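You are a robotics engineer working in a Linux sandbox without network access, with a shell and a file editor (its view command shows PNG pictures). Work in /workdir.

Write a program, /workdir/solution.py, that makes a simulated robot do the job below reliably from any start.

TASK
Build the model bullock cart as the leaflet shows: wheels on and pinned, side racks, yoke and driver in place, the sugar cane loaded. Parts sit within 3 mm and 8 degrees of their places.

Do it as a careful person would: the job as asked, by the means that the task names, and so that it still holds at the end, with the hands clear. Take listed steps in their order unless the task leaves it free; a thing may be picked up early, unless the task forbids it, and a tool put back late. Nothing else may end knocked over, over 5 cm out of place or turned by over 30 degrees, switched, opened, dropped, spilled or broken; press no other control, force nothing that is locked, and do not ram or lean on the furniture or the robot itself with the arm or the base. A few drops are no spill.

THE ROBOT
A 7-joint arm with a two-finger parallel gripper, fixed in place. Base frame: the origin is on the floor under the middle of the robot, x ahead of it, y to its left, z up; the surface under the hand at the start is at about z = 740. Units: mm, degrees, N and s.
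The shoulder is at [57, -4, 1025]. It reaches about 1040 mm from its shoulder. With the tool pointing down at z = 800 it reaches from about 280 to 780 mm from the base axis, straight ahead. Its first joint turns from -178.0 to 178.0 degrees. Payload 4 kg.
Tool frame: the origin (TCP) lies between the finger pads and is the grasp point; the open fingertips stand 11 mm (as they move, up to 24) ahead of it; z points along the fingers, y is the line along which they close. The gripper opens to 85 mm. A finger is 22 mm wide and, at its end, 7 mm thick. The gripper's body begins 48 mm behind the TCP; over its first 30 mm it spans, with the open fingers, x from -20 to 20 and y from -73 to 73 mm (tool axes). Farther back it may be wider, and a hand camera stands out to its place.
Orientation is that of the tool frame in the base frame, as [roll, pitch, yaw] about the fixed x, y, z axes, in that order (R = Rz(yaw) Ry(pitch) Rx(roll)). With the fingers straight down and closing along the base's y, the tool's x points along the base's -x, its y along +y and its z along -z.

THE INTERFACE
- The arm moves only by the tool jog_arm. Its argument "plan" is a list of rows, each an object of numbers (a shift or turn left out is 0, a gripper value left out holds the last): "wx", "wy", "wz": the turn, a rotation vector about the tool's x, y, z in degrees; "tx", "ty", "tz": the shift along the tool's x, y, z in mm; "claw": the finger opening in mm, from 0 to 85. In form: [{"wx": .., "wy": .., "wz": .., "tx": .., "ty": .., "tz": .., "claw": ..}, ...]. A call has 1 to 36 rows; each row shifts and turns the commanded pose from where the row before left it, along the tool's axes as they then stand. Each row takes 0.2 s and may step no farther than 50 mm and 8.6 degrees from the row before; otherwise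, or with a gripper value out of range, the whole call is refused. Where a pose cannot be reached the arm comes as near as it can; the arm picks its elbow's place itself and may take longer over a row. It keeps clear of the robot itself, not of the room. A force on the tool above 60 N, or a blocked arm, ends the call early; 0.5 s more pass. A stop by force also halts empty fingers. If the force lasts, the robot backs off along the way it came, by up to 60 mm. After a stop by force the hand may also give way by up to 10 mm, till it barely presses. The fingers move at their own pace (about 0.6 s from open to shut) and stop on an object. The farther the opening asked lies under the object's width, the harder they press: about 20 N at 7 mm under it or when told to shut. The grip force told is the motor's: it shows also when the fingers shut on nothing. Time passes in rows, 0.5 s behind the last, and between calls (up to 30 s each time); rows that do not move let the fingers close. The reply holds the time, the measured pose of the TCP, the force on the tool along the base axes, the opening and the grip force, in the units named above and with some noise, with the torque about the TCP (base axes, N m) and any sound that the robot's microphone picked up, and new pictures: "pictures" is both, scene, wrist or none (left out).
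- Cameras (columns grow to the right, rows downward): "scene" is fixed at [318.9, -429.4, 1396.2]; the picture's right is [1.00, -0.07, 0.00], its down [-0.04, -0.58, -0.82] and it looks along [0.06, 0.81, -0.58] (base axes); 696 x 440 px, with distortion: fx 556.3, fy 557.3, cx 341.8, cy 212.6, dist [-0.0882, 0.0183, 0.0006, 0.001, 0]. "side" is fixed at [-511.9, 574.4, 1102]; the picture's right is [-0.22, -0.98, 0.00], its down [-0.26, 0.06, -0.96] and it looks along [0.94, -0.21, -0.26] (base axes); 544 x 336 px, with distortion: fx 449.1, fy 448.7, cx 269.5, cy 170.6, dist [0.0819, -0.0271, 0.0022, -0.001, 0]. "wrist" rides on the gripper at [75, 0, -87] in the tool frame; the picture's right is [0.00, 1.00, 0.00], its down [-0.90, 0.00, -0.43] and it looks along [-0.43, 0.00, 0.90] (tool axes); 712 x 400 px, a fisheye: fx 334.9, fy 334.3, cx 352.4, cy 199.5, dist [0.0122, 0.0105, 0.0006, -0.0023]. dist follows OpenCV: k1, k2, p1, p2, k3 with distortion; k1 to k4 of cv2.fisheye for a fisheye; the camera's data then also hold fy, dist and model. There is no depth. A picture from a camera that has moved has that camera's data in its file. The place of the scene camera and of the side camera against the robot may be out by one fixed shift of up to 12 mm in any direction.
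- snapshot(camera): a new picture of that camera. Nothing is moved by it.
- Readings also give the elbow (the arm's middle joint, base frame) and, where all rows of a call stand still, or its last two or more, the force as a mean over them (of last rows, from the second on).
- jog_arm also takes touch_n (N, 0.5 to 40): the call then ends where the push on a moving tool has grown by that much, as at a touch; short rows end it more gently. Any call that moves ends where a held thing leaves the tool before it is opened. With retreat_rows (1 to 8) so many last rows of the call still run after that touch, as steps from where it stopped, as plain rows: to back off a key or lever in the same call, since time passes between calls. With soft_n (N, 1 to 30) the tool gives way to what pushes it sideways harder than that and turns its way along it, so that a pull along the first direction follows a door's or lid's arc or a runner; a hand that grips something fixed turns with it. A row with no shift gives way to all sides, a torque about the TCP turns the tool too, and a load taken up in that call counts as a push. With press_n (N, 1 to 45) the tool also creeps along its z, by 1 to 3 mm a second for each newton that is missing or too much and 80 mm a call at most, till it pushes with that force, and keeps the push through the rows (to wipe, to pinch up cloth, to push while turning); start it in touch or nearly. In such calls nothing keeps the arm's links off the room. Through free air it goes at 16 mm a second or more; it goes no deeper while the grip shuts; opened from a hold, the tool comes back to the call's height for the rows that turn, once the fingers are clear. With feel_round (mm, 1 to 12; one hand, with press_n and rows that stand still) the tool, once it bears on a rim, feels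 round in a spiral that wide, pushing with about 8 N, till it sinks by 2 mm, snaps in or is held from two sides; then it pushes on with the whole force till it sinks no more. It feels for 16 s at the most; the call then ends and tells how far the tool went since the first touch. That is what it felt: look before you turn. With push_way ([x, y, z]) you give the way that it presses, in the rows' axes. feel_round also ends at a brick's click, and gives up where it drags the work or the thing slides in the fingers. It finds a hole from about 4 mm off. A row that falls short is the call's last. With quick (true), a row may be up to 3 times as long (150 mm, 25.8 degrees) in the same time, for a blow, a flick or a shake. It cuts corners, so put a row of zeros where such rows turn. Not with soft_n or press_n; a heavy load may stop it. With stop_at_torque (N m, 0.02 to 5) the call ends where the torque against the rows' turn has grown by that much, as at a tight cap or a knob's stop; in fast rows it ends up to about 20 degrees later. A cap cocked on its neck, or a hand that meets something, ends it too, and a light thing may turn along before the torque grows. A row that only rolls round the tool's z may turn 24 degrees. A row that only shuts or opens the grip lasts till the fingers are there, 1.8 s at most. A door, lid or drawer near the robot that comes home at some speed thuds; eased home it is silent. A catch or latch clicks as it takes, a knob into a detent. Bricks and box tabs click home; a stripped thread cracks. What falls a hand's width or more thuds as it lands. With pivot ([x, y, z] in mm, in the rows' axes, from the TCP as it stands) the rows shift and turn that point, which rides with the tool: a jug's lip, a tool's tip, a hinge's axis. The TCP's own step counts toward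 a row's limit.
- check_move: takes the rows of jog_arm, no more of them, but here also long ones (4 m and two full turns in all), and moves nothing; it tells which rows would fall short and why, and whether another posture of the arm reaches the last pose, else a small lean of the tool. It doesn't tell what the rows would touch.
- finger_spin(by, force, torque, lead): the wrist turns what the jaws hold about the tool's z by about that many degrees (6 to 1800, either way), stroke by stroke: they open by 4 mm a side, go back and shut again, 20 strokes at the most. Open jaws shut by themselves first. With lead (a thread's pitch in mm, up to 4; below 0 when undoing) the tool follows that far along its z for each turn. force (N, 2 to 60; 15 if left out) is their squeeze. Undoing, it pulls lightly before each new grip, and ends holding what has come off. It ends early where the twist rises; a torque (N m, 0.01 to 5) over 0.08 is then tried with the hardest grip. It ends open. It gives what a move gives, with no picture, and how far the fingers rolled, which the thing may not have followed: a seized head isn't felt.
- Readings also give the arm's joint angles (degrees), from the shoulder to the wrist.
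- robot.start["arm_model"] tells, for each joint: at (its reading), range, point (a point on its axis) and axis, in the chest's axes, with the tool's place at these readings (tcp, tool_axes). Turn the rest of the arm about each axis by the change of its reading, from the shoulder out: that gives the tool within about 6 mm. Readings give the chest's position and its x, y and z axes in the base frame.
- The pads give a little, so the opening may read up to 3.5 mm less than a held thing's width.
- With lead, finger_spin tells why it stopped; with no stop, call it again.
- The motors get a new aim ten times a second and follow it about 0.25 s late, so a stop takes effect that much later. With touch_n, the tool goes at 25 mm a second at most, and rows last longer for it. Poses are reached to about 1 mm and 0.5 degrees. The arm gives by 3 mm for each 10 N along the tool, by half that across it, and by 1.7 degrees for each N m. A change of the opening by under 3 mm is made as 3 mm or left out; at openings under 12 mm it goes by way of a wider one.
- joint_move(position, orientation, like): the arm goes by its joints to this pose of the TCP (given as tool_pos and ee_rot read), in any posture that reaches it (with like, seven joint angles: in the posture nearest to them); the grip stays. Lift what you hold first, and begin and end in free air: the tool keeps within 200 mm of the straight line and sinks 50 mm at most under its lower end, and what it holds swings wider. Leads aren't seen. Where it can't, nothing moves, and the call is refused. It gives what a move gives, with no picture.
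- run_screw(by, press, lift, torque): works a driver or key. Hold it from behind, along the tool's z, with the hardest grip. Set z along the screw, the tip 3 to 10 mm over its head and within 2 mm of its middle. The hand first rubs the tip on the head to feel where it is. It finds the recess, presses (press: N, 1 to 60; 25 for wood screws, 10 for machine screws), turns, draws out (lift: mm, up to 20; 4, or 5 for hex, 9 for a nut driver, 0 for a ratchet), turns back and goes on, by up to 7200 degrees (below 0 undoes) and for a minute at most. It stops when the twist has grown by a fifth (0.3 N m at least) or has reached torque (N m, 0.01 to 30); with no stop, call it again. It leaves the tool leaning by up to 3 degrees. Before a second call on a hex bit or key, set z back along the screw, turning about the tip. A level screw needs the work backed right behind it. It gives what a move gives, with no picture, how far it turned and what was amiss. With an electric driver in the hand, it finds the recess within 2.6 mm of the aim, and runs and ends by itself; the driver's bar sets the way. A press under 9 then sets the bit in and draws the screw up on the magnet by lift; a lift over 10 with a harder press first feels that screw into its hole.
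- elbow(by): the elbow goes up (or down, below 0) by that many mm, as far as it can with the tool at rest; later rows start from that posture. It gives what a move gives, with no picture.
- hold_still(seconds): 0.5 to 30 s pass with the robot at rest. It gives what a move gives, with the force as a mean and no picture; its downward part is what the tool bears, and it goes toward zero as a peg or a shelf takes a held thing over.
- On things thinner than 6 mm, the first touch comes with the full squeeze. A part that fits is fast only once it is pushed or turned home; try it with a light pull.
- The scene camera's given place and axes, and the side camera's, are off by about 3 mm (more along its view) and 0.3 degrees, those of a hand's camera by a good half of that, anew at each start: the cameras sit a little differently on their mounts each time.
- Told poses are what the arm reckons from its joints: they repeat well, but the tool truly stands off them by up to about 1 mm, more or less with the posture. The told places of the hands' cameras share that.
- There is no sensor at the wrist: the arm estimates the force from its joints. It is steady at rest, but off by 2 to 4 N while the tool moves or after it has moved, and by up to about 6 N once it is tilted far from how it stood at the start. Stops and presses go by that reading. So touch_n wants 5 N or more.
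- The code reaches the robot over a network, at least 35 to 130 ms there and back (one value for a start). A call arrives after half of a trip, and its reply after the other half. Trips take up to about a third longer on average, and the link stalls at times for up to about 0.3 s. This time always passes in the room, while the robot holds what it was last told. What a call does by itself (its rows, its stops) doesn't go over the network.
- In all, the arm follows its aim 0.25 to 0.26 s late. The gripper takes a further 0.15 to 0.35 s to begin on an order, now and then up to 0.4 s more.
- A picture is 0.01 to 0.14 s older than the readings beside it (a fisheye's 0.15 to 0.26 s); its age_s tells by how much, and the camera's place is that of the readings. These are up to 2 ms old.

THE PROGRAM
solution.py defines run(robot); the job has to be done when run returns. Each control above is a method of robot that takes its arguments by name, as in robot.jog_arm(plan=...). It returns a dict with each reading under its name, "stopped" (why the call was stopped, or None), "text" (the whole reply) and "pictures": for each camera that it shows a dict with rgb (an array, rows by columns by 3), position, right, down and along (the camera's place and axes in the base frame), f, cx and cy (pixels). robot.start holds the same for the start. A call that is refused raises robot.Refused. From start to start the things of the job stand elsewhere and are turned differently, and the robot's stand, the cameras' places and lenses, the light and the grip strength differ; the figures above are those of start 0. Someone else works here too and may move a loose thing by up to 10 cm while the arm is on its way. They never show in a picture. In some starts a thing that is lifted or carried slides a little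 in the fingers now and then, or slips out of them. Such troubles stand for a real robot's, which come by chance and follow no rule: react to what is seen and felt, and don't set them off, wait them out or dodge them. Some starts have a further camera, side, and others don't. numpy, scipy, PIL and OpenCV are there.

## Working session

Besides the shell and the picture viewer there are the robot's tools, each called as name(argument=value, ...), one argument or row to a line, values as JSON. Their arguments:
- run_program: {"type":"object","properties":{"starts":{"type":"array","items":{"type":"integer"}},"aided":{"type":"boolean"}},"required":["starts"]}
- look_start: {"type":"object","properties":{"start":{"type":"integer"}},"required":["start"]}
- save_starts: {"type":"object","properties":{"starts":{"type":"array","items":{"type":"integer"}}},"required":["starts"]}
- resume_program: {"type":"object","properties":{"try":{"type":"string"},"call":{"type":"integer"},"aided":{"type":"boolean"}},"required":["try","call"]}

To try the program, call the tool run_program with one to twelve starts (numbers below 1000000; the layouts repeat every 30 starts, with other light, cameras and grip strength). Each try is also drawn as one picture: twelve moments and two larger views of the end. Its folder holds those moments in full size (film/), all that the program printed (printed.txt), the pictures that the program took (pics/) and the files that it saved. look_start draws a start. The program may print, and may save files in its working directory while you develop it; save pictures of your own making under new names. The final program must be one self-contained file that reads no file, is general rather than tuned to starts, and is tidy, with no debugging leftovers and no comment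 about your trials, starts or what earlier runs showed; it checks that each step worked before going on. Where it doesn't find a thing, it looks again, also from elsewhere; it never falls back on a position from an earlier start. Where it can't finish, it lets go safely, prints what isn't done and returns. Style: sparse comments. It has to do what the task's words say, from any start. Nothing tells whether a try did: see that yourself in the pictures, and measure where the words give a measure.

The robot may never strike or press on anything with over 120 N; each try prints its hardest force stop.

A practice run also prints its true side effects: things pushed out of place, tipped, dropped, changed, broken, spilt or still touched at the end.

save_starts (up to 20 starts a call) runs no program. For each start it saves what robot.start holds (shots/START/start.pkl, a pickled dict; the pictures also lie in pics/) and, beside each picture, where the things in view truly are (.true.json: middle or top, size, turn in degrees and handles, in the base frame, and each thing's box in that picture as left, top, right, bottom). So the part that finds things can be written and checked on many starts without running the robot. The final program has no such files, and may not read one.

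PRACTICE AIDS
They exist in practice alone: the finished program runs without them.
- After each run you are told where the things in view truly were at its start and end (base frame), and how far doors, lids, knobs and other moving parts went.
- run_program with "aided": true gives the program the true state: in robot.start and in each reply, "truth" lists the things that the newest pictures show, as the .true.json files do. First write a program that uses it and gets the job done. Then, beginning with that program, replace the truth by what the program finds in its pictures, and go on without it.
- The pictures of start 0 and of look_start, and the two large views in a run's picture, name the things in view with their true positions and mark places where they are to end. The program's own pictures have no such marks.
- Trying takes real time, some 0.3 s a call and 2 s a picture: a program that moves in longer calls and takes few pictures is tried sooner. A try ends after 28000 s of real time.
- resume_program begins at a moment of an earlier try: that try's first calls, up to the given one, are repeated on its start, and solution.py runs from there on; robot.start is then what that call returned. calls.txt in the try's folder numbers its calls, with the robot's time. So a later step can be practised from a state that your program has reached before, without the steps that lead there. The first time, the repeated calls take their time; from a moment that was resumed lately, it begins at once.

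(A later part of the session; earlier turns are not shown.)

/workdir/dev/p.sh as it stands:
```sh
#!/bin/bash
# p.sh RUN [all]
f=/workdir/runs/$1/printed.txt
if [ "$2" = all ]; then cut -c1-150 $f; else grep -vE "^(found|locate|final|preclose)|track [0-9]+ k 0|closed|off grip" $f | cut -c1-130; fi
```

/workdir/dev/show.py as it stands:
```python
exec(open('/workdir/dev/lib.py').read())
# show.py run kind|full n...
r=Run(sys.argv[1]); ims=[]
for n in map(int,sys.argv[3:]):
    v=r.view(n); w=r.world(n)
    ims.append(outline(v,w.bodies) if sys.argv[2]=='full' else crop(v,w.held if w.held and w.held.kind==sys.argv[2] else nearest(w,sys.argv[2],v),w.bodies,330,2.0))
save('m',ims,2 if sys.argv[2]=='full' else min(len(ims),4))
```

run_program(
  starts=[0,21],
  aided=true,
)

```text
start 0: the program ran to its end; ended at 1791 s after 863 calls; force stops 0; side effects: none; picture: runs/012_start0/film.png
truly, at the start (base frame, mm): model cart with bullocks middle [358.0, 360.0, 786.0], turned -48.0 degrees; cart wheel middle [24.0, 479.0, 782.0], turned 14.0 degrees; brass linch pin middle [71.0, 559.0, 760.0], turned -45.0 degrees; cart wheel middle [230.0, 577.0, 788.0], turned -45.0 degrees; brass linch pin middle [426.0, 596.0, 754.0], turned -54.0 degrees; side rack middle [556.0, 264.0, 773.0], turned -38.0 degrees; side rack middle [603.0, 227.0, 773.0], turned -38.0 degrees; yoke middle [511.0, 127.0, 774.0], turned -38.0 degrees; driver doll middle [427.0, 92.0, 770.0], turned 80.0 degrees; sugar cane bundle middle [666.0, 170.0, 780.0], turned -38.0 degrees; load board middle [585.0, 165.0, 754.0], turned -38.0 degrees
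truly, at the end (base frame, mm): model cart with bullocks middle [359.0, 360.0, 786.0], turned -48.0 degrees; cart wheel middle [461.0, 380.0, 795.0], turned -48.0 degrees; brass linch pin middle [377.0, 473.0, 802.0], turned -111.0 degrees; cart wheel middle [390.0, 459.0, 795.0], turned -48.0 degrees; brass linch pin middle [313.0, 413.0, 758.0], turned -39.0 degrees; side rack middle [556.0, 264.0, 773.0], turned -38.0 degrees; side rack middle [603.0, 227.0, 773.0], turned -38.0 degrees; yoke middle [511.0, 127.0, 774.0], turned -38.0 degrees; driver doll middle [427.0, 92.0, 770.0], turned 80.0 degrees; sugar cane bundle middle [666.0, 170.0, 780.0], turned -38.0 degrees; wheel board middle [152.0, 583.0, 750.0], turned -45.0 degrees
.5] tilt 89/90
PICK pin call 755 t 1581 grip 7 open 28 slope 44 roll -36 cost 31
preclose pin 141,142,143 [ 97.7 512.9 766. ] 0.50 0.95 0.89 0.93 err [ 0.7 -0.1 -0. ] tilt 90/90
  closed 11.9
  off grip [-0.2  0.1 -0.4 -0.4 -0.1 -0.4]
  seeming 144 0.89 [-0.1 -0.  -0.1  0.1 -0.4  0.1]
  track 145 k 0 2.20/2.20 [ 0.  0.  0. -0.  0.  0.] err [ 0.9 -0.3 -0. ] tilt 90/90
  track 146 k 0 2.09/2.09 [ 0.  0.  0. -0.  0. -0.] err [ 0.6 -0.2  0.2] tilt 45/46
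locate pin 146 [475.2 140.4 756.8] 0.18 0.61 0.47 0.81 err [ 100.2 -334.6  -45.2] tilt 0/7
locate cart 146 [425.4 420.2 740. ] 0.32 0.57 0.53 0.96 err [ 1.5 -0.7  0. ] tilt 0/0
  track 147 k 0 1.46/1.46 [ 0.  0.  0. -0. -0.  0.] err [-0.3 -0.9 -8. ] tilt 0/4
locate cart 146,147 [424.9 419.8 740.5] 0.58 0.66 0.60 0.88 err [ 1.  -1.   0.7] tilt 0/0
PUT pin call 771 drop 7 open 24 slope 45 roll -119 cost 79
Trying again: the pin slipped out of the fingers
found pin 148,149,150 [312.1 413.6 759.2] 0.75 0.86 0.85 0.96 err [-0.9  0.6  1.2] tilt 90/90
locate pin 151,152 [497.3 137.9 766.6] 0.36 0.96 0.59 0.53 err [ 184.3 -275.1    8.6] tilt 0/90
locate pin 153,154 [497.3 137.9 766.6] NONE err [ 184.3 -275.1    8.6] tilt 0/90
lost pin
Trying again: the pin isn't where it was
found pin 155,156,157 [529.7 113.8 772.4] 0.43 0.94 0.67 0.56 err [ 216.7 -299.2   14.4] tilt 0/90
locate pin 158,159 [535.1 106.4 777.7] 0.50 0.86 0.70 0.62 err [ 222.1 -306.6   19.7] tilt 90/90
locate pin 160,161 [535.1 106.4 777.7] NONE err [ 222.1 -306.6   19.7] tilt 90/90
lost pin
found pin 160,161 [540.6 106.5 756. ] 0.28 0.73 0.64 0.52 err [ 227.6 -306.5   -2. ] tilt 0/90
Trying again: the pin isn't where it was
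locate pin 165,166 [312.7 412.8 757.6] 0.48 0.89 0.89 0.95 err [-0.3 -0.2 -0.4] tilt 90/90
locate pin 167,168 [312.9 412.2 756.1] 0.48 0.91 0.91 0.93 err [-0.1 -0.8 -1.9] tilt 90/90
Trying again: the pin can't be set aside
locate pin 172,173 [313.1 412.3 756.1] 0.48 0.91 0.91 0.88 err [ 0.1 -0.7 -1.9] tilt 90/90
Trying again: the pin can't be set aside
locate pin 177,178 [312.8 412.9 757.5] 0.48 0.90 0.90 0.92 err [-0.2 -0.1 -0.5] tilt 90/90
Trying again: the pin can't be set aside
locate pin 182,183 [312.8 412.7 756.9] 0.48 0.90 0.89 0.88 err [-0.2 -0.3 -1.1] tilt 90/90
Trying again: the pin can't be set aside
locate pin 187,188 [312.9 412.7 757.1] 0.49 0.89 0.89 0.89 err [-0.1 -0.3 -0.9] tilt 90/90
Trying again: the pin can't be set aside
Not done (the pin can't be set aside); still to fit: pin, pin, rack, rack, yoke, driver, cane

start 21: the program ran to its end; ended at 828 s after 468 calls; force stops 0; side effects: none; picture: runs/012_start21/film.png
truly, at the start (base frame, mm): model cart with bullocks middle [517.0, 308.0, 786.0], turned -52.0 degrees; cart wheel middle [321.0, 308.0, 754.0], turned -52.0 degrees; brass linch pin middle [212.0, 488.0, 760.0], turned -45.0 degrees; cart wheel middle [467.0, 457.0, 752.0], turned 85.0 degrees; brass linch pin middle [211.0, 338.0, 754.0], turned -31.0 degrees; side rack middle [686.0, 210.0, 773.0], turned -40.0 degrees; side rack middle [732.0, 172.0, 773.0], turned -40.0 degrees; yoke middle [638.0, 74.0, 774.0], turned -40.0 degrees; driver doll middle [612.0, -33.0, 770.0], turned 127.0 degrees; sugar cane bundle middle [794.0, 113.0, 780.0], turned -40.0 degrees; load board middle [713.0, 109.0, 754.0], turned -40.0 degrees
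truly, at the end (base frame, mm): model cart with bullocks middle [518.0, 308.0, 786.0], turned -52.0 degrees; cart wheel middle [623.0, 320.0, 795.0], turned -52.0 degrees; brass linch pin middle [635.0, 306.0, 802.0], turned 174.0 degrees; cart wheel middle [556.0, 406.0, 795.0], turned -52.0 degrees; brass linch pin middle [544.0, 422.0, 802.0], turned -51.0 degrees; side rack middle [606.0, 342.0, 831.0], turned -52.0 degrees; side rack middle [572.0, 386.0, 831.0], turned -52.0 degrees; yoke middle [433.0, 242.0, 820.0], turned 128.0 degrees; driver doll middle [530.0, 319.0, 838.0], turned -51.0 degrees; sugar cane bundle middle [596.0, 369.0, 833.0], turned -51.0 degrees; wheel board middle [293.0, 513.0, 750.0], turned -45.0 degrees
0.81 err [-0.5  1.  -1.8] tilt 0/0
PICK cane call 427 t 969 grip 1 open 49 slope 16 roll 45 cost 33
preclose cane 121,122,123 [793.5 114.  778.3] 0.30 0.79 0.78 0.76 err [-0.5  1.  -1.7] tilt 1/0
  closed 33.9
  off grip [ 0.7 -0.1 -0.2 -0.2  0.1  0.2]
  seeming 124 0.63 [ 0.1  0.  -0.5  0.3  0.6 -0. ]
  track 125 k 0 1.70/1.70 [-0.  -0.  -0.1 -0.  -0.   0. ] err [-0.5  1.5 -1.3] tilt 0/0
  track 126 k 0 1.66/1.66 [ 0. -0. -0. -0. -0.  0.] err [-1.5  1.  -1.2] tilt 0/1
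locate cart 126 [588.2 366.2 738.8] 0.11 0.88 0.85 0.89 err [ 0.6  1.5 -1.2] tilt 0/0
  track 127 k 0 1.61/1.61 [ 0. -0. -0. -0. -0.  0.] err [-1.6  0.5 -1.4] tilt 0/0
locate cart 126,127 [587.7 365.7 738.3] 0.17 0.86 0.80 0.88 err [ 0.1  1.2 -1.6] tilt 0/0
PUT cane call 446 drop 0 open 46 slope 16 roll 8 cost 31
  peck [0. 0.] left 0.3 [ 1.1 -0. ] True
locate cane 128,129 [592.7 368.6 833. ] 0.23 0.79 0.79 0.81 err [-3.3 -0.4  0. ] tilt 2/0
locate cart 128,129 [588.5 365.9 739.5] 0.35 0.81 0.80 0.90 err [ 0.8  1.4 -0.6] tilt 0/0
  seated? cane [ 0.3 -2.   0.5] 1.7
locate cart 130,131 [588.3 365.5 738.1] 0.49 0.82 0.81 0.93 err [ 0.6  1.  -1.8] tilt 0/0
final cane 130,131 [595.7 370.8 832. ] 0.24 0.76 0.61 0.77 err [-0.3  1.8 -1. ] tilt 0/0
  seated? cane [0.2 2.  0.9] 0.5
final rack 130,131 [605.3 343.6 829. ] 0.45 0.85 0.53 0.93 err [-0.7  1.6 -2. ] tilt 1/0
  seated? rack [-0.5 -0.3 -0.1] 1.1
final rack 130,131 [571.5 387.  829.1] 0.47 0.81 0.48 0.95 err [-0.5  1.  -1.9] tilt 1/0
  seated? rack [ 0.5  0.  -0.1] 1.1
final wheel 130,131 [555.3 408.2 793.9] 0.21 0.79 0.52 0.85 err [-0.7  2.2 -1.1] tilt 90/98
  seated? wheel [ 0.2  0.6 -0.4] 0.4
final wheel 130,131 [622.8 321.2 793.9] 0.21 0.81 0.60 0.85 err [-0.2  1.2 -1.1] tilt 90/127
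  seated? wheel [ 1.7 -0.4 -0.1] 0.2
final yoke 130,131 [432.6 243.  819.4] 0.52 0.89 0.29 0.95 err [-0.4  1.  -0.6] tilt 0/0
  seated? yoke [-0.6  0.3  1. ] 0.3
final driver 130,131 [530.  319.7 836. ] 0.29 0.73 0.60 0.85 err [ 0.   0.7 -2. ] tilt 0/0
  seated? driver [-0.4 -0.1  0.4] 0.5
final pin 130,131 [634.8 307.8 799.8] 0.16 0.87 0.65 0.83 err [-0.2  1.8 -2.2] tilt 0/5
  seated? pin [-0.3  0.7 -0.2] 0.1
final pin 130,131 [543.3 424.4 797.9] 0.16 0.72 0.49 0.93 err [-0.7  2.4 -4.1] tilt 0/6
  seated? pin [ 0.1  1.1 -2.4] 0.4
locate pin 132,133 [543.8 424.4 801.4] 0.36 0.84 0.63 0.86 err [-0.2  2.4 -0.6] tilt 1/6
locate cart 132,133 [588.4 365.5 739.4] 0.28 0.84 0.77 0.97 err [ 0.7  1.  -0.7] tilt 0/0
  seated? pin [ 0.4  1.6 -0.1] 1.2
The cart is built.
```

```bash
cd /workdir; dev/p.sh 012_start0; echo ======; dev/p.sh 012_start21
```

```text
PICK wheel call 56 t 216 grip 0 open 28 slope 0 roll 10 cost 4
  seeming 29 0.87 [-0.3  0.2  0.6 -0.5 -0.1  0.2]
Trying again: the wheel slipped out of the fingers
PICK wheel call 79 t 263 grip 0 open 28 slope 0 roll -28 cost 4
  seeming 37 0.95 [-0.7  0.2  0.5 -0.4 -0.1  0.1]
PUT wheel call 91 drop 0 open 24 slope 0 roll -20 cost 13
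  touch-down 0.6 True
  push 7.0 gained 6.6 [-0.   0.1  0.1]
  push 38.3 gained 38.1 [ 0.1 -0.4 -0.4]
  seated? wheel [ 0.7 -0.  -1.2] 0.2
ASIDE wheel [ 0.  1.  0.  0.  0. 62.]
PICK wheel call 121 t 363 grip 8 open 39 slope 40 roll -24 cost 16
  seeming 52 0.84 [-2.1 -0.7  2.5 -0.5 -0.9 -0.3]
  track 54 k 4 1.59/1.51 [ 0.   0.   0.4 -0.  -0.3 -0. ] err [2.8 1.4 3.9] tilt 58/35
Trying again: the board isn't where it was
ASIDE wheel [-0. -1.  0.  0.  0. 62.]
  track 58 k 1 1.68/1.59 [-0.3  0.1  0.4 -0.1 -1.   0. ] err [-1.6  2.1  3.9] tilt 58/35
Trying again: the board isn't where it was
ASIDE wheel [-0. -1.  0.  0.  0. 62.]
  track 62 k 1 1.67/1.58 [-0.3  0.2  0.4 -0.1 -1.1  0.1] err [-1.7  2.3  3.7] tilt 59/35
  track 63 k 3 1.81/1.78 [-0.5  0.1  1.2 -0.1 -0.6  0.1] err [1.1 0.3 4.4] tilt 90/12
  SLID
PUT wheel call 156 drop 0 open 36 slope 31 roll -97 cost 13
PICK wheel call 165 t 489 grip 0 open 28 slope 0 roll 54 cost 4
  seeming 67 1.00 [-0.1 -0.3 -0.   0.5 -0.1 -0.1]
  track 68 k 4 2.11/1.58 [ 0.1  0.3  9.8 -0.4  0.  -0. ] err [-1.  -0.8  9.4] tilt 90/11
  SLID
PUT wheel call 184 drop 0 open 24 slope 1 roll -7 cost 7
  touch-down -0.3 True
  push 7.0 gained 6.9 [-0.2 -0.   0.1]
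  push 38.0 gained 37.8 [-0.  -0.1 -0.3]
  seated? wheel [-0.5  0.1 -0.5] 0.1
PICK pin call 206 t 595 grip 1 open 28 slope 0 roll -67 cost 12
  seeming 78 0.88 [-0.4 -0.1  0.   0.6  0.1  0. ]
PUT pin call 221 drop 0 open 24 slope 1 roll -103 cost 26
  peck [0. 0.] left -0.5 [0.5 0.5] False
  seated? pin [-55.5 117.9 -49.5] 0.6
Trying again: the pin doesn't sit right
PICK pin call 243 t 695 grip 1 open 28 slope 1 roll -109 cost 5
  seeming 90 0.83 [-0.7 -0.  -0.4 -0.2  0.3 -0. ]
  track 93 k 4 1.25/1.20 [-0.1 -0.   9.4  0.  -0.  -0. ] err [ 0.6 -1.2 -8.9] tilt 0/2
  SLID
PUT pin call 259 drop 0 open 24 slope 1 roll -104 cost 25
  peck [0. 0.] left 10.4 [0.9 0.5] True
  peck [0.8 0. ] left 10.3 [0.9 0.1] True
  peck [0.4 0.7] left 10.5 [0.9 0.3] True
  peck [-0.4  0.7] left 10.5 [0.6 0.3] True
  peck [-0.8  0. ] left 10.7 [0.1 0.7] True
  peck [-0.4 -0.7] left 10.6 [0.5 0.4] True
  peck [ 0.4 -0.7] left 10.3 [1.  1.4] True
  peck [1.5 0. ] left 10.5 [1.1 0.9] True
  peck [1.3 0.8] left 10.7 [0.2 1. ] True
  peck [0.6 1.4] left 10.4 [0.9 0.7] True
  peck [-0.2  1.5] left 10.4 [0.9 0.6] True
  peck [-1.   1.1] left 10.4 [1.  1.3] True
  peck [-1.4  0.4] left 10.6 [0.8 0.8] True
  peck [-1.4 -0.4] left 10.5 [0.5 0. ] True
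  peck [-1.  -1.1] left 10.5 [-0.1  0.4] True
  peck [-0.2 -1.5] left 10.5 [0.3 1.1] True
  peck [ 0.6 -1.4] left 10.7 [0.2 0.1] True
  peck [ 1.3 -0.8] left 10.7 [1.1 0.5] True
  peck [2.3 0. ] left 10.5 [ 0.5 -0.2] True
  peck [2.1 0.9] left 10.5 [ 0.4 -0. ] True
  peck [1.5 1.7] left 10.6 [0.5 0.4] True
  peck [0.7 2.2] left 10.8 [0.5 0. ] True
  peck [-0.2  2.3] left 10.5 [0.8 0.8] True
  peck [-1.1  2. ] left 10.5 [0.4 0.3] True
  peck [-1.9  1.4] left 10.4 [1.1 1.1] True
  peck [-2.2  0.5] left 10.3 [0.2 0.8] True
  peck [-2.2 -0.5] left 10.4 [0.5 0.8] True
  peck [-1.9 -1.4] left 10.4 [0.1 0.2] True
  peck [-1.2 -2. ] left 10.5 [0.3 1. ] True
  peck [-0.2 -2.3] left 10.3 [-0.3  0.5] True
  peck [ 0.7 -2.2] left 11.0 [1.4 1.6] True
  peck [ 1.5 -1.7] left 11.4 [1.  1.3] True
  peck [ 2.1 -0.9] left 11.4 [1.2 0.9] True
Trying again: the pin doesn't go in
  track 98 k 1 1.07/1.04 [-0.   0.   0.7 -0.  -0.   0. ] err [ -0.   -0.3 -17.1] tilt 0/2
PUT pin call 462 drop 0 open 24 slope 0 roll -100 cost 11
  peck [0. 0.] left 11.1 [0.  0.6] True
  peck [0.8 0. ] left 11.2 [0.4 0.6] True
  peck [0.4 0.7] left 11.0 [0.8 1.1] True
  peck [-0.4  0.7] left 11.0 [1.5 0.2] True
  peck [-0.8  0. ] left 11.0 [0.8 0.7] True
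  peck [-0.4 -0.7] left 11.2 [0.  0.7] True
  peck [ 0.4 -0.7] left 11.2 [0.9 0.4] True
  peck [1.5 0. ] left 11.3 [0.3 0.2] True
  peck [1.3 0.8] left 11.1 [0.8 1.2] True
  peck [0.6 1.4] left 11.4 [ 0.2 -0.3] True
  peck [-0.2  1.5] left 11.2 [1.5 0.6] True
  peck [-1.   1.1] left 11.1 [0.2 0. ] True
  peck [-1.4  0.4] left 11.1 [1. 1.] True
  peck [-1.4 -0.4] left 10.9 [-0.  -0.1] True
  peck [-1.  -1.1] left 11.1 [0.8 0.6] True
  peck [-0.2 -1.5] left 11.1 [0.3 0.3] True
  peck [ 0.6 -1.4] left 11.0 [0.3 0.1] True
  peck [ 1.3 -0.8] left 11.0 [0.1 0.6] True
  peck [2.3 0. ] left 10.9 [0.9 0.6] True
  peck [2.1 0.9] left 11.0 [0.8 0.7] True
  peck [1.5 1.7] left 11.2 [0.8 0.3] True
  peck [0.7 2.2] left 11.2 [0.1 0.9] True
  peck [-0.2  2.3] left 11.3 [0.1 0.1] True
  peck [-1.1  2. ] left 11.2 [ 1.  -0.1] True
  peck [-1.9  1.4] left 10.8 [0.2 0.5] True
  peck [-2.2  0.5] left 11.1 [1.  0.3] True
  peck [-2.2 -0.5] left 10.9 [0.4 1.3] True
  peck [-1.9 -1.4] left 11.0 [1.  1.3] True
  peck [-1.2 -2. ] left 10.8 [-0.2  0.5] True
  peck [-0.2 -2.3] left 11.0 [0.3 0.4] True
  peck [ 0.7 -2.2] left 11.1 [0.3 0.3] True
  peck [ 1.5 -1.7] left 10.9 [0.8 0.8] True
  peck [ 2.1 -0.9] left 11.0 [0.8 0.2] True
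Trying again: the pin doesn't go in
ASIDE pin [ 0.   0.   1.   0.   0.  33.7]
  track 103 k 1 0.96/0.95 [-0. -0.  1.  0. -0. -0.] err [  0.6  -0.9 -17.1] tilt 0/2
  track 104 k 1 1.28/1.28 [-0.  -0.   0.9  0.  -0.  -0. ] err [  0.6   0.1 -17. ] tilt 0/2
Trying again: the board isn't where it was
ASIDE pin [ 0.   0.   1.   0.   0.  33.7]
Trying again: the board isn't where it was
ASIDE pin [ 0.   0.   1.   0.   0.  33.7]
  track 112 k 1 1.28/1.26 [-0.  -0.   0.8  0.  -0.  -0. ] err [  1.2  -0.1 -16.8] tilt 0/2
Trying again: the board isn't where it was
ASIDE pin [ 0.   0.   1.   0.   0.  33.7]
Trying again: the pin slipped out of the fingers
PICK pin call 703 t 1447 grip 4 open 28 slope 57 roll 135 cost 52
Trying again: the pin isn't between the fingers
lost pin
Trying again: the pin isn't where it was
Trying again: no grip suits the pin
PICK pin call 755 t 1581 grip 7 open 28 slope 44 roll -36 cost 31
  seeming 144 0.89 [-0.1 -0.  -0.1  0.1 -0.4  0.1]
PUT pin call 771 drop 7 open 24 slope 45 roll -119 cost 79
Trying again: the pin slipped out of the fingers
lost pin
Trying again: the pin isn't where it was
lost pin
Trying again: the pin isn't where it was
Trying again: the pin can't be set aside
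Trying again: the pin can't be set aside
Trying again: the pin can't be set aside
Trying again: the pin can't be set aside
Trying again: the pin can't be set aside
Not done (the pin can't be set aside); still to fit: pin, pin, rack, rack, yoke, driver, cane
======
ASIDE wheel [ 1.  0.  0.  0.  0. 62.]
PICK wheel call 24 t 105 grip 5 open 39 slope 32 roll -108 cost 12
  seeming 13 0.91 [ 1.2 -0.1  0.6  0.  -0.9 -0.2]
PUT wheel call 41 drop 0 open 35 slope 60 roll 33 cost 32
PICK wheel call 50 t 171 grip 0 open 28 slope 0 roll -20 cost 4
  seeming 20 0.99 [-0.1  0.4 -0.1 -0.7 -0.1 -0.1]
PUT wheel call 70 drop 0 open 24 slope 0 roll -2 cost 10
  touch-down -1.8 True
  push 7.0 gained 6.6 [ 0.1 -0.2  0.1]
  push 38.3 gained 37.9 [ 0.  -0.2 -0. ]
  seated? wheel [ 0.4 -0.2 -0.8] 0.2
ASIDE wheel [-0.7 -0.7  0.   0.   0.  62. ]
PICK wheel call 100 t 268 grip 6 open 39 slope 45 roll -13 cost 20
  seeming 35 0.86 [-1.4 -0.3  1.9 -0.1 -0.5  0.1]
  track 37 k 1 0.93/0.88 [ 0.2 -0.1 -0.1  0.   0.8 -0. ] err [0.1 1.5 1.5] tilt 46/101
  track 38 k 4 1.36/0.76 [-0.4 -0.1  1.   0.2  3.3 -0.2] err [-1.1  0.4  2. ] tilt 90/121
  SLID
PUT wheel call 120 drop 0 open 36 slope 46 roll -93 cost 22
PICK wheel call 129 t 335 grip 0 open 28 slope 0 roll 25 cost 4
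  seeming 42 1.00 [ 0.2  0.4 -0.4 -0.8 -0.  -0.1]
PUT wheel call 143 drop 0 open 24 slope 0 roll 15 cost 12
  touch-down -1.6 True
  push 7.0 gained 8.0 [ 0.2 -0.1 -0.2]
  push 36.9 gained 35.5 [-0.1  0.2 -0.1]
  seated? wheel [ 1.2 -0.  -0.5] 0.3
PICK pin call 165 t 424 grip 1 open 28 slope 0 roll -98 cost 5
  seeming 53 0.88 [-0.2  0.1  0.4 -1.  -0.3 -0. ]
PUT pin call 183 drop 0 open 24 slope 0 roll -82 cost 26
  peck [0. 0.] left 1.4 [ 1.  -0.1] True
  seated? pin [ 0.2  1.2 -0.9] 1.4
PICK pin call 200 t 496 grip 0 open 28 slope 0 roll 9 cost 12
  seeming 62 0.84 [-0.2 -0.1  0.2 -0.3 -0.2 -0. ]
PUT pin call 214 drop 4 open 24 slope 0 roll -67 cost 38
  peck [0. 0.] left -0.5 [-0.4 -0.1] False
  seated? pin [-0.7  0.2 -0.1] 0.9
PICK rack call 231 t 559 grip 1 open 24 slope 1 roll 31 cost 5
  seeming 71 0.88 [ 0.  -0.1 -0.4  0.4  0.1  0.1]
PUT rack call 251 drop 0 open 20 slope 1 roll 10 cost 17
  peck [0. 0.] left 0.2 [-0.  -0.2] False
  seated? rack [-0.6 -0.4 -0.4] 1.6
PICK rack call 268 t 630 grip 2 open 24 slope 1 roll 35 cost 4
  seeming 80 0.88 [ 0.1  0.  -1.1 -0.6  0.2  0.1]
PUT rack call 288 drop 0 open 14 slope 0 roll 4 cost 17
  peck [0. 0.] left -1.0 [ 0.7 -0.9] False
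  seated? rack [-0.2  0.1 -0.3] 1.0
PICK yoke call 305 t 697 grip 0 open 34 slope 1 roll -48 cost 5
  seeming 89 0.93 [-0.2 -0.1 -0.1  0.1 -0.2 -0.2]
PUT yoke call 318 drop 0 open 30 slope 1 roll 86 cost 21
  peck [0. 0.] left 18.0 [0.2 0.1] True
  peck [0.8 0. ] left 17.5 [-0.1 -0.1] True
  peck [0.4 0.7] left 1.6 [-0.2  0.2] True
  seated? yoke [-0.8  0.8  1.3] 0.4
PICK driver call 347 t 791 grip 0 open 39 slope 0 roll 16 cost 6
  seeming 98 0.84 [-0.6 -0.1  0.7 -0.2  0.5 -0.1]
PUT driver call 363 drop 0 open 35 slope 0 roll -70 cost 10
  peck [0. 0.] left -0.1 [-0.2 -0.1] False
  seated? driver [ 0.2 -0.   1.5] 0.3
  gaze -67.74715675303582 0.02
  gaze -113.74715675303582 0.15
  seated? driver [-0.6  0.1  0.8] 0.3
  gaze -0.7451098310838233 0.18
  gaze -0.7451098310838233 0.18
Trying again: no grip suits the cane
PICK cane call 427 t 969 grip 1 open 49 slope 16 roll 45 cost 33
  seeming 124 0.63 [ 0.1  0.  -0.5  0.3  0.6 -0. ]
PUT cane call 446 drop 0 open 46 slope 16 roll 8 cost 31
  peck [0. 0.] left 0.3 [ 1.1 -0. ] True
  seated? cane [ 0.3 -2.   0.5] 1.7
  seated? cane [0.2 2.  0.9] 0.5
  seated? rack [-0.5 -0.3 -0.1] 1.1
  seated? rack [ 0.5  0.  -0.1] 1.1
  seated? wheel [ 0.2  0.6 -0.4] 0.4
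  seated? wheel [ 1.7 -0.4 -0.1] 0.2
  seated? yoke [-0.6  0.3  1. ] 0.3
  seated? driver [-0.4 -0.1  0.4] 0.5
  seated? pin [-0.3  0.7 -0.2] 0.1
  seated? pin [ 0.1  1.1 -2.4] 0.4
  seated? pin [ 0.4  1.6 -0.1] 1.2
The cart is built.
```

View /workdir/runs/012_start0/film.png

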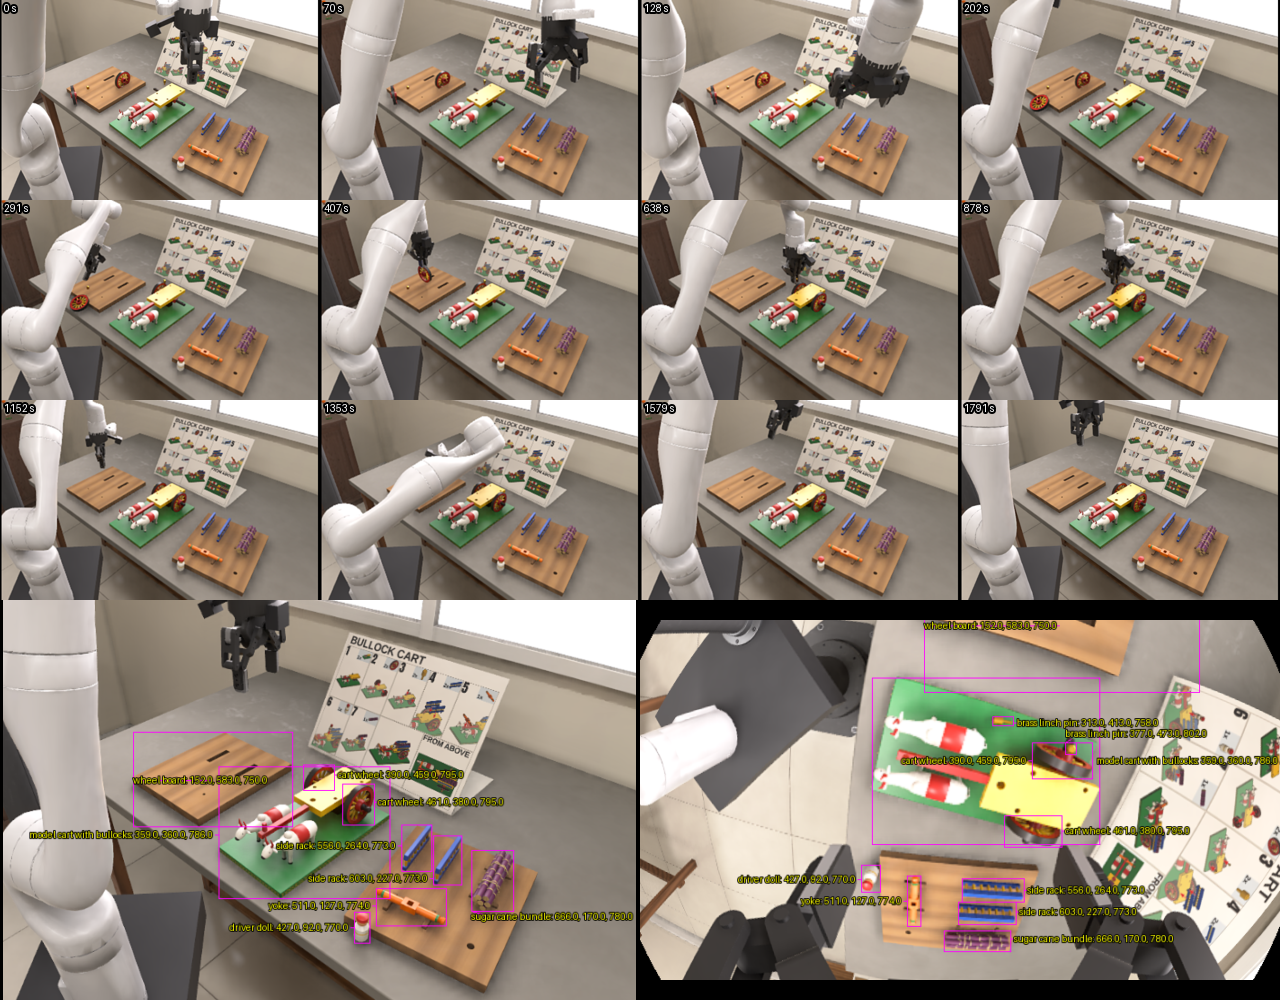

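```bash
cd /workdir; dev/p.sh 012_start0 all | grep -v "  peck" | head -130
```

```text
found cart 1,2,3,4,5 [423.3 421.  741.3] 1.39 0.84 0.79 0.96 err [-0.6  0.   1.2] tilt 0/0
found board 1,2,3,4,5 [584.  165.7 740.8] 2.10 0.65 0.65 1.00 err [ 432.  -417.3   -9.2] tilt 0/0
found leaflet 1,2,3,4,5 [522.8 551.5 739.5] 1.27 0.84 0.77 0.57 
found cane 1,2,3,4,5 [665.1 171.1 780.1] 0.28 0.83 0.83 0.77 err [-0.9  1.1  0.1] tilt 1/0
found rack 1,2,3,4,5 [602.  227.9 772.4] 0.38 0.87 0.87 0.98 err [-1.   0.9 -0.6] tilt 1/0
found rack 1,2,3,4,5 [554.7 264.7 772.3] 0.66 0.85 0.85 0.93 err [-1.3  0.7 -0.7] tilt 1/0
found wheel 1,2,3,4,5 [ 23.3 478.8 780.7] 0.34 0.76 0.59 0.89 err [-0.7 -0.2 -1.3] tilt 90/34
found wheel 1,2,3,4,5 [229.2 576.5 789.2] 0.52 0.71 0.59 0.86 err [-0.8 -0.5  1.2] tilt 90/1
found driver 1,2,3,4,5 [426.5  93.3 771.4] 0.12 0.67 0.52 0.95 err [-0.5  1.3  1.4] tilt 1/0
found board 6,7,8,9,10 [153.4 582.7 740.4] 1.97 0.51 0.50 1.00 err [-431.6  417.7  -13.6] tilt 0/0
found pin 6,7,8,9,10 [ 72.2 558.1 761.4] 0.31 0.95 0.88 0.98 err [ 1.2 -0.9  1.4] tilt 0/0
found pin 6,7,8,9,10 [497.5 134.1 760.9] 0.45 0.83 0.59 0.52 err [  71.5 -461.9    6.9] tilt 0/0
locate wheel 26,27 [ 24.3 479.5 781.7] 0.29 0.81 0.49 0.91 err [ 0.3  0.5 -0.3] tilt 90/34
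PICK wheel call 56 t 216 grip 0 open 28 slope 0 roll 10 cost 4
preclose wheel 26,27,28 [ 24.4 479.8 782.2] 0.40 0.79 0.46 0.92 err [0.4 0.8 0.2] tilt 90/34
  closed 11.9
  off grip [ 0.2  0.5 -0.5  0.1 -0.  -0.1]
  seeming 29 0.87 [-0.3  0.2  0.6 -0.5 -0.1  0.2]
  track 30 k 0 1.93/1.93 [ 0. -0.  0.  0.  0.  0.] err [-0.1  0.6  0.2] tilt 90/34
Trying again: the wheel slipped out of the fingers
found wheel 31,32,33 [ 48.8 452.8 760.3] 0.85 0.87 0.82 0.93 err [-1.2 -0.2  1.3] tilt 17/73
locate wheel 34,35 [230.6 577.  788. ] 0.29 0.77 0.72 0.97 err [0.6 0.  0. ] tilt 90/1
PICK wheel call 79 t 263 grip 0 open 28 slope 0 roll -28 cost 4
preclose wheel 34,35,36 [230.6 577.2 788.6] 0.40 0.76 0.71 0.97 err [0.6 0.2 0.6] tilt 90/1
  closed 11.9
  off grip [ 0.1  0.2 -0.7 -0.3 -0.   0.1]
  seeming 37 0.95 [-0.7  0.2  0.5 -0.4 -0.1  0.1]
  track 38 k 0 2.08/2.08 [-0. -0.  0.  0. -0. -0.] err [0.5 0.9 0.5] tilt 90/1
  track 39 k 0 2.07/2.07 [ 0.1 -0.   0.   0.   0.1 -0. ] err [0.  0.1 0.1] tilt 90/1
locate cart 39 [425.2 420.7 740.6] 0.27 0.62 0.56 0.94 err [ 1.2 -0.1  0.6] tilt 0/0
  track 40 k 0 2.08/2.08 [ 0.1 -0.   0.   0.   0.1 -0. ] err [0.6 0.5 0.8] tilt 90/1
locate cart 39,40 [425.2 420.8 740.5] 0.50 0.66 0.59 0.92 err [ 1.3 -0.   0.5] tilt 0/0
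PUT wheel call 91 drop 0 open 24 slope 0 roll -20 cost 13
  touch-down 0.6 True
locate cart 41 [425.2 420.9 740.6] 0.21 0.67 0.61 0.92 err [1.2 0.1 0.5] tilt 0/0
  push 7.0 gained 6.6 [-0.   0.1  0.1]
locate cart 42 [425.4 420.5 740.2] 0.17 0.64 0.56 0.95 err [ 1.4 -0.3  0.1] tilt 0/0
  push 38.3 gained 38.1 [ 0.1 -0.4 -0.4]
locate wheel 43,44 [389.3 459.9 794.6] 0.28 0.68 0.51 0.96 err [ 0.3 -0.1 -0.4] tilt 90/4
locate cart 43,44 [425.2 420.1 739.7] 0.63 0.77 0.74 0.98 err [ 1.2 -0.7 -0.3] tilt 0/0
  seated? wheel [ 0.7 -0.  -1.2] 0.2
locate wheel 45,46 [ 50.4 453.3 759.1] 0.50 0.96 0.88 0.89 err [0.4 0.3 0.1] tilt 18/73
locate wheel 47,48 [ 50.2 453.3 758.7] 0.50 0.97 0.90 0.86 err [ 0.2  0.3 -0.3] tilt 18/73
ASIDE wheel [ 0.  1.  0.  0.  0. 62.]
locate wheel 49,50 [ 50.2 453.5 758.2] 0.33 0.90 0.85 0.93 err [ 0.2  0.5 -0.8] tilt 18/73
PICK wheel call 121 t 363 grip 8 open 39 slope 40 roll -24 cost 16
preclose wheel 49,50,51 [ 50.6 454.2 758.7] 0.42 0.88 0.79 0.83 err [3.6 3.2 0.7] tilt 18/73
  closed 23.5
  off grip [ 2.9 -0.6  0.5 -0.   0.5  0. ]
  seeming 52 0.84 [-2.1 -0.7  2.5 -0.5 -0.9 -0.3]
  track 53 k 0 1.95/1.95 [ 0.  -0.   0.1 -0.  -0.3  0. ] err [3.8 2.1 0.6] tilt 18/74
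  track 54 k 4 1.59/1.51 [ 0.   0.   0.4 -0.  -0.3 -0. ] err [2.8 1.4 3.9] tilt 58/35
locate board 54 [153.4 582.7 740.4] NONE err [ 1.4 -0.3 -9.6] tilt 0/0
Trying again: the board isn't where it was
ASIDE wheel [-0. -1.  0.  0.  0. 62.]
  track 58 k 1 1.68/1.59 [-0.3  0.1  0.4 -0.1 -1.   0. ] err [-1.6  2.1  3.9] tilt 58/35
locate board 58 [153.4 582.7 740.4] NONE err [ 1.4 -0.3 -9.6] tilt 0/0
Trying again: the board isn't where it was
ASIDE wheel [-0. -1.  0.  0.  0. 62.]
  track 62 k 1 1.67/1.58 [-0.3  0.2  0.4 -0.1 -1.1  0.1] err [-1.7  2.3  3.7] tilt 59/35
locate board 62 [152.  583.8 739.9] 0.69 0.81 0.80 1.00 err [ -0.    0.8 -10.1] tilt 0/0
  track 63 k 3 1.81/1.78 [-0.5  0.1  1.2 -0.1 -0.6  0.1] err [1.1 0.3 4.4] tilt 90/12
  SLID
locate board 62,63 [152.5 583.4 740.1] 1.34 0.60 0.60 0.98 err [ 0.5  0.4 -9.9] tilt 0/0
PUT wheel call 156 drop 0 open 36 slope 31 roll -97 cost 13
locate wheel 64,65 [151.2 582.8 800.9] 0.28 0.88 0.84 0.96 err [ 0.2 -0.2 -1.1] tilt 90/11
PICK wheel call 165 t 489 grip 0 open 28 slope 0 roll 54 cost 4
preclose wheel 64,65,66 [151.3 582.7 801. ] 0.40 0.88 0.83 0.97 err [ 0.3 -0.3 -1. ] tilt 90/11
  closed 11.9
  off grip [ 0.2 -0.4  0.2  0.4 -0.  -0.1]
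  seeming 67 1.00 [-0.1 -0.3 -0.   0.5 -0.1 -0.1]
  track 68 k 4 2.11/1.58 [ 0.1  0.3  9.8 -0.4  0.  -0. ] err [-1.  -0.8  9.4] tilt 90/11
  SLID
  track 69 k 0 1.87/1.87 [ 0.1  0.1  0.  -0.1  0.1  0. ] err [ 0.7  0.2 -0.7] tilt 90/11
locate rack 69 [556.2 264.5 772.4] 0.23 0.48 0.48 1.00 err [ 0.2  0.5 -0.6] tilt 1/0
locate cart 69 [425.4 420.6 739.8] 0.29 0.86 0.75 0.92 err [ 1.4 -0.2 -0.2] tilt 0/0
  track 70 k 0 1.93/1.93 [ 0.1  0.   0.  -0.1  0.1 -0. ] err [-0.2 -0.5 -0.6] tilt 90/11
locate cart 69,70 [425.4 420.5 739.9] 0.54 0.89 0.79 0.88 err [ 1.4 -0.3 -0.2] tilt 0/0
PUT wheel call 184 drop 0 open 24 slope 1 roll -7 cost 7
  touch-down -0.3 True
locate cart 71 [425.2 420.3 740. ] 0.24 0.91 0.81 0.85 err [ 1.2 -0.4 -0. ] tilt 0/0
  push 7.0 gained 6.9 [-0.2 -0.   0.1]
locate cart 72 [425.2 420.4 739.8] 0.20 0.86 0.78 0.79 err [ 1.1 -0.3 -0.3] tilt 0/0
  push 38.0 gained 37.8 [-0.  -0.1 -0.3]
locate wheel 73,74 [461.1 380.2 795.4] 0.37 0.80 0.68 0.90 err [0.1 0.2 0.4] tilt 90/12
locate cart 73,74 [425.  420.1 739.9] 0.49 0.93 0.85 0.95 err [ 1.1 -0.6  0. ] tilt 0/0
  seated? wheel [-0.5  0.1 -0.5] 0.1
locate pin 75,76 [ 71.3 558.3 760.2] 0.33 0.96 0.91 1.00 err [ 0.3 -0.7  0.2] tilt 0/0
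PICK pin call 206 t 595 grip 1 open 28 slope 0 roll -67 cost 12
preclose pin 75,76,77 [ 70.8 558.5 759.2] 0.50 0.96 0.92 0.95 err [-0.2 -0.5 -0.8] tilt 0/0
  closed 11.9
  off grip [-0.6 -0.1  1.1  0.5  0.   0. ]
  seeming 78 0.88 [-0.4 -0.1  0.   0.6  0.1  0. ]
  track 79 k 0 2.23/2.23 [ 0.1 -0.   0.   0.   0.  -0. ] err [-0.3 -0.3 -0.2] tilt 0/0
  track 80 k 0 2.12/2.12 [ 0.1 -0.   0.  -0.   0.  -0. ] err [ 0.2 -1.  -0.9] tilt 0/0
locate cart 80 [425.4 419.4 740.2] 0.22 0.73 0.63 0.96 err [ 1.5 -1.4  0.2] tilt 0/0
  track 81 k 0 1.82/1.82 [ 0. -0.  0.  0.  0. -0.] err [ 0.4 -0.3 -1. ] tilt 1/1
locate cart 80,81 [425.4 419.4 740.2] 0.41 0.73 0.63 0.98 err [ 1.4 -1.3  0.2] tilt 0/0
PUT pin call 221 drop 0 open 24 slope 1 roll -103 cost 26
locate pin 82,83 [425.9 595.5 752.8] 0.32 0.96 0.96 0.99 err [-0.1 -0.5 -1.2] tilt 1/0
locate cart 82,83 [425.4 420.2 740.2] 0.50 0.61 0.55 0.96 err [ 1.4 -0.7  0.1] tilt 0/0
  seated? pin [-55.5 117.9 -49.5] 0.6
Trying again: the pin doesn't sit right
locate pin 87,88 [426.1 595.1 753.7] 0.35 0.95 0.95 0.94 err [ 0.1 -0.9 -0.3] tilt 1/0
PICK pin call 243 t 695 grip 1 open 28 slope 1 roll -109 cost 5
preclose pin 87,88,89 [426.1 595.2 754. ] 0.54 0.95 0.95 0.94 err [ 0.1 -0.8  0. ] tilt 1/0
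  closed 11.9
  off grip [ 0.1 -0.3 -0.2 -0.1 -0.4  0. ]
  seeming 90 0.83 [-0.7 -0.  -0.4 -0.2  0.3 -0. ]
  track 91 k 0 2.15/2.15 [ 0. -0.  0.  0.  0. -0.] err [ 0.7 -0.4 -1.3] tilt 1/0
  track 92 k 0 2.18/2.18 [ 0. -0.  0.  0. -0. -0.] err [ 0.2 -0.6 -1.5] tilt 0/1
locate cart 92 [425.2 419.7 740. ] 0.22 0.77 0.69 0.95 err [ 1.3 -1.   0.1] tilt 0/0
  track 93 k 4 1.25/1.20 [-0.1 -0.   9.4  0.  -0.  -0. ] err [ 0.6 -1.2 -8.9] tilt 0/2
  SLID
locate cart 92,93 [425.3 419.6 739.8] 0.41 0.80 0.75 0.98 err [ 1.3 -1.1 -0.1] tilt 0/0
PUT pin call 259 drop 0 open 24 slope 1 roll -104 cost 25
Trying again: the pin doesn't go in
found yoke 94,95,96 [549.6 281.  748.7] 0.08 0.92 0.89 0.73 err [ 38.6 154.  -25.3] tilt 0/0
  track 97 k 0 0.88/0.88 [ 0. -0.  0.  0.  0. -0.] err [  0.6  -1.4 -16.6] tilt 0/2
locate cart 97 [425.4 419.2 740. ] 0.24 0.78 0.71 0.95 err [ 1.3 -1.4  0. ] tilt 0/0
  track 98 k 1 1.07/1.04 [-0.   0.   0.7 -0.  -0.   0. ] err [ -0.   -0.3 -17.1] tilt 0/2
locate cart 97,98 [424.9 419.5 740. ] 0.43 0.79 0.71 0.94 err [ 1.  -1.2  0.2] tilt 0/0
PUT pin call 462 drop 0 open 24 slope 0 roll -100 cost 11
Trying again: the pin doesn't go in
ASIDE pin [ 0.   0.   1.   0.   0.  33.7]
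  track 102 k 0 1.02/1.02 [-0. -0. -0.  0. -0. -0.] err [ -0.7   0.2 -16.6] tilt 0/2
locate board 102 [151.4 583.3 739.7] 0.68 0.52 0.51 1.00 err [ -0.6   0.3 -10.3] tilt 0/0
  track 103 k 1 0.96/0.95 [-0. -0.  1.  0. -0. -0.] err [  0.6  -0.9 -17.1] tilt 0/2
locate board 102,103 [151.4 583.3 739.7] NONE err [ -0.6   0.3 -10.3] tilt 0/0
  track 104 k 1 1.28/1.28 [-0.  -0.   0.9  0.  -0.  -0. ] err [  0.6   0.1 -17. ] tilt 0/2
```

```bash
cd /workdir; dev/p.sh 012_start0 all | grep -v "  peck" | sed -n 131,175p; python dev/show.py 012_start0 full 2 4 82 83
```

```text
locate board 104 [151.4 583.3 739.7] NONE err [ -0.6   0.3 -10.3] tilt 0/0
Trying again: the board isn't where it was
ASIDE pin [ 0.   0.   1.   0.   0.  33.7]
  track 108 k 0 1.27/1.27 [ 0. -0.  0.  0.  0. -0.] err [  0.8  -0.5 -16.7] tilt 0/2
locate board 108 [151.4 583.3 739.7] NONE err [ -0.6   0.3 -10.3] tilt 0/0
Trying again: the board isn't where it was
ASIDE pin [ 0.   0.   1.   0.   0.  33.7]
  track 112 k 1 1.28/1.26 [-0.  -0.   0.8  0.  -0.  -0. ] err [  1.2  -0.1 -16.8] tilt 0/2
locate board 112 [151.4 583.3 739.7] NONE err [ -0.6   0.3 -10.3] tilt 0/0
Trying again: the board isn't where it was
ASIDE pin [ 0.   0.   1.   0.   0.  33.7]
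Trying again: the pin slipped out of the fingers
found pin 116,117,118 [ 65.5 576.6 762.6] 0.45 0.90 0.66 0.88 err [ 4.5 -0.4 -3.4] tilt 0/90
locate pin 119,120 [ 61.  577.  765.5] 0.50 0.96 0.86 0.88 err [ 0.  -0.  -0.5] tilt 89/90
locate pin 121,122 [ 59.3 576.6 765.5] 0.48 0.98 0.94 0.95 err [-1.7 -0.4 -0.5] tilt 89/90
PICK pin call 703 t 1447 grip 4 open 28 slope 57 roll 135 cost 52
preclose pin 121,122,123 [ 59.4 576.6 765.6] 0.72 0.67 0.62 0.54 err [-37.6  63.6  -0.4] tilt 89/90
Trying again: the pin isn't between the fingers
locate pin 127,128 [498.4 137.6 770.6] 0.51 0.95 0.81 0.48 err [ 123.4 -337.4  -31.4] tilt 90/7
locate pin 129,130 [498.4 137.6 770.6] NONE err [ 123.4 -337.4  -31.4] tilt 90/7
lost pin
Trying again: the pin isn't where it was
found pin 131,132,133 [541.6 103.  770.7] 0.42 0.88 0.64 0.75 err [ 166.6 -372.   -31.3] tilt 0/7
locate pin 134,135 [520.5 125.8 757.3] 0.48 0.77 0.53 0.74 err [ 145.5 -349.2  -44.7] tilt 90/7
Trying again: no grip suits the pin
locate pin 139,140 [ 96.1 512.4 765.8] 0.50 0.98 0.92 0.95 err [-0.9 -0.6 -0.2] tilt 90/90
locate pin 141,142 [ 97.  512.7 765.5] 0.37 0.94 0.89 0.96 err [ 0.  -0.3 -0.5] tilt 89/90
PICK pin call 755 t 1581 grip 7 open 28 slope 44 roll -36 cost 31
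preclose pin 141,142,143 [ 97.7 512.9 766. ] 0.50 0.95 0.89 0.93 err [ 0.7 -0.1 -0. ] tilt 90/90
  closed 11.9
  off grip [-0.2  0.1 -0.4 -0.4 -0.1 -0.4]
  seeming 144 0.89 [-0.1 -0.  -0.1  0.1 -0.4  0.1]
  track 145 k 0 2.20/2.20 [ 0.  0.  0. -0.  0.  0.] err [ 0.9 -0.3 -0. ] tilt 90/90
  track 146 k 0 2.09/2.09 [ 0.  0.  0. -0.  0. -0.] err [ 0.6 -0.2  0.2] tilt 45/46
locate pin 146 [475.2 140.4 756.8] 0.18 0.61 0.47 0.81 err [ 100.2 -334.6  -45.2] tilt 0/7
locate cart 146 [425.4 420.2 740. ] 0.32 0.57 0.53 0.96 err [ 1.5 -0.7  0. ] tilt 0/0
  track 147 k 0 1.46/1.46 [ 0.  0.  0. -0. -0.  0.] err [-0.3 -0.9 -8. ] tilt 0/4
locate cart 146,147 [424.9 419.8 740.5] 0.58 0.66 0.60 0.88 err [ 1.  -1.   0.7] tilt 0/0
PUT pin call 771 drop 7 open 24 slope 45 roll -119 cost 79
Trying again: the pin slipped out of the fingers
found pin 148,149,150 [312.1 413.6 759.2] 0.75 0.86 0.85 0.96 err [-0.9  0.6  1.2] tilt 90/90
locate pin 151,152 [497.3 137.9 766.6] 0.36 0.96 0.59 0.53 err [ 184.3 -275.1    8.6] tilt 0/90
locate pin 153,154 [497.3 137.9 766.6] NONE err [ 184.3 -275.1    8.6] tilt 0/90
lost pin
Trying again: the pin isn't where it was
```

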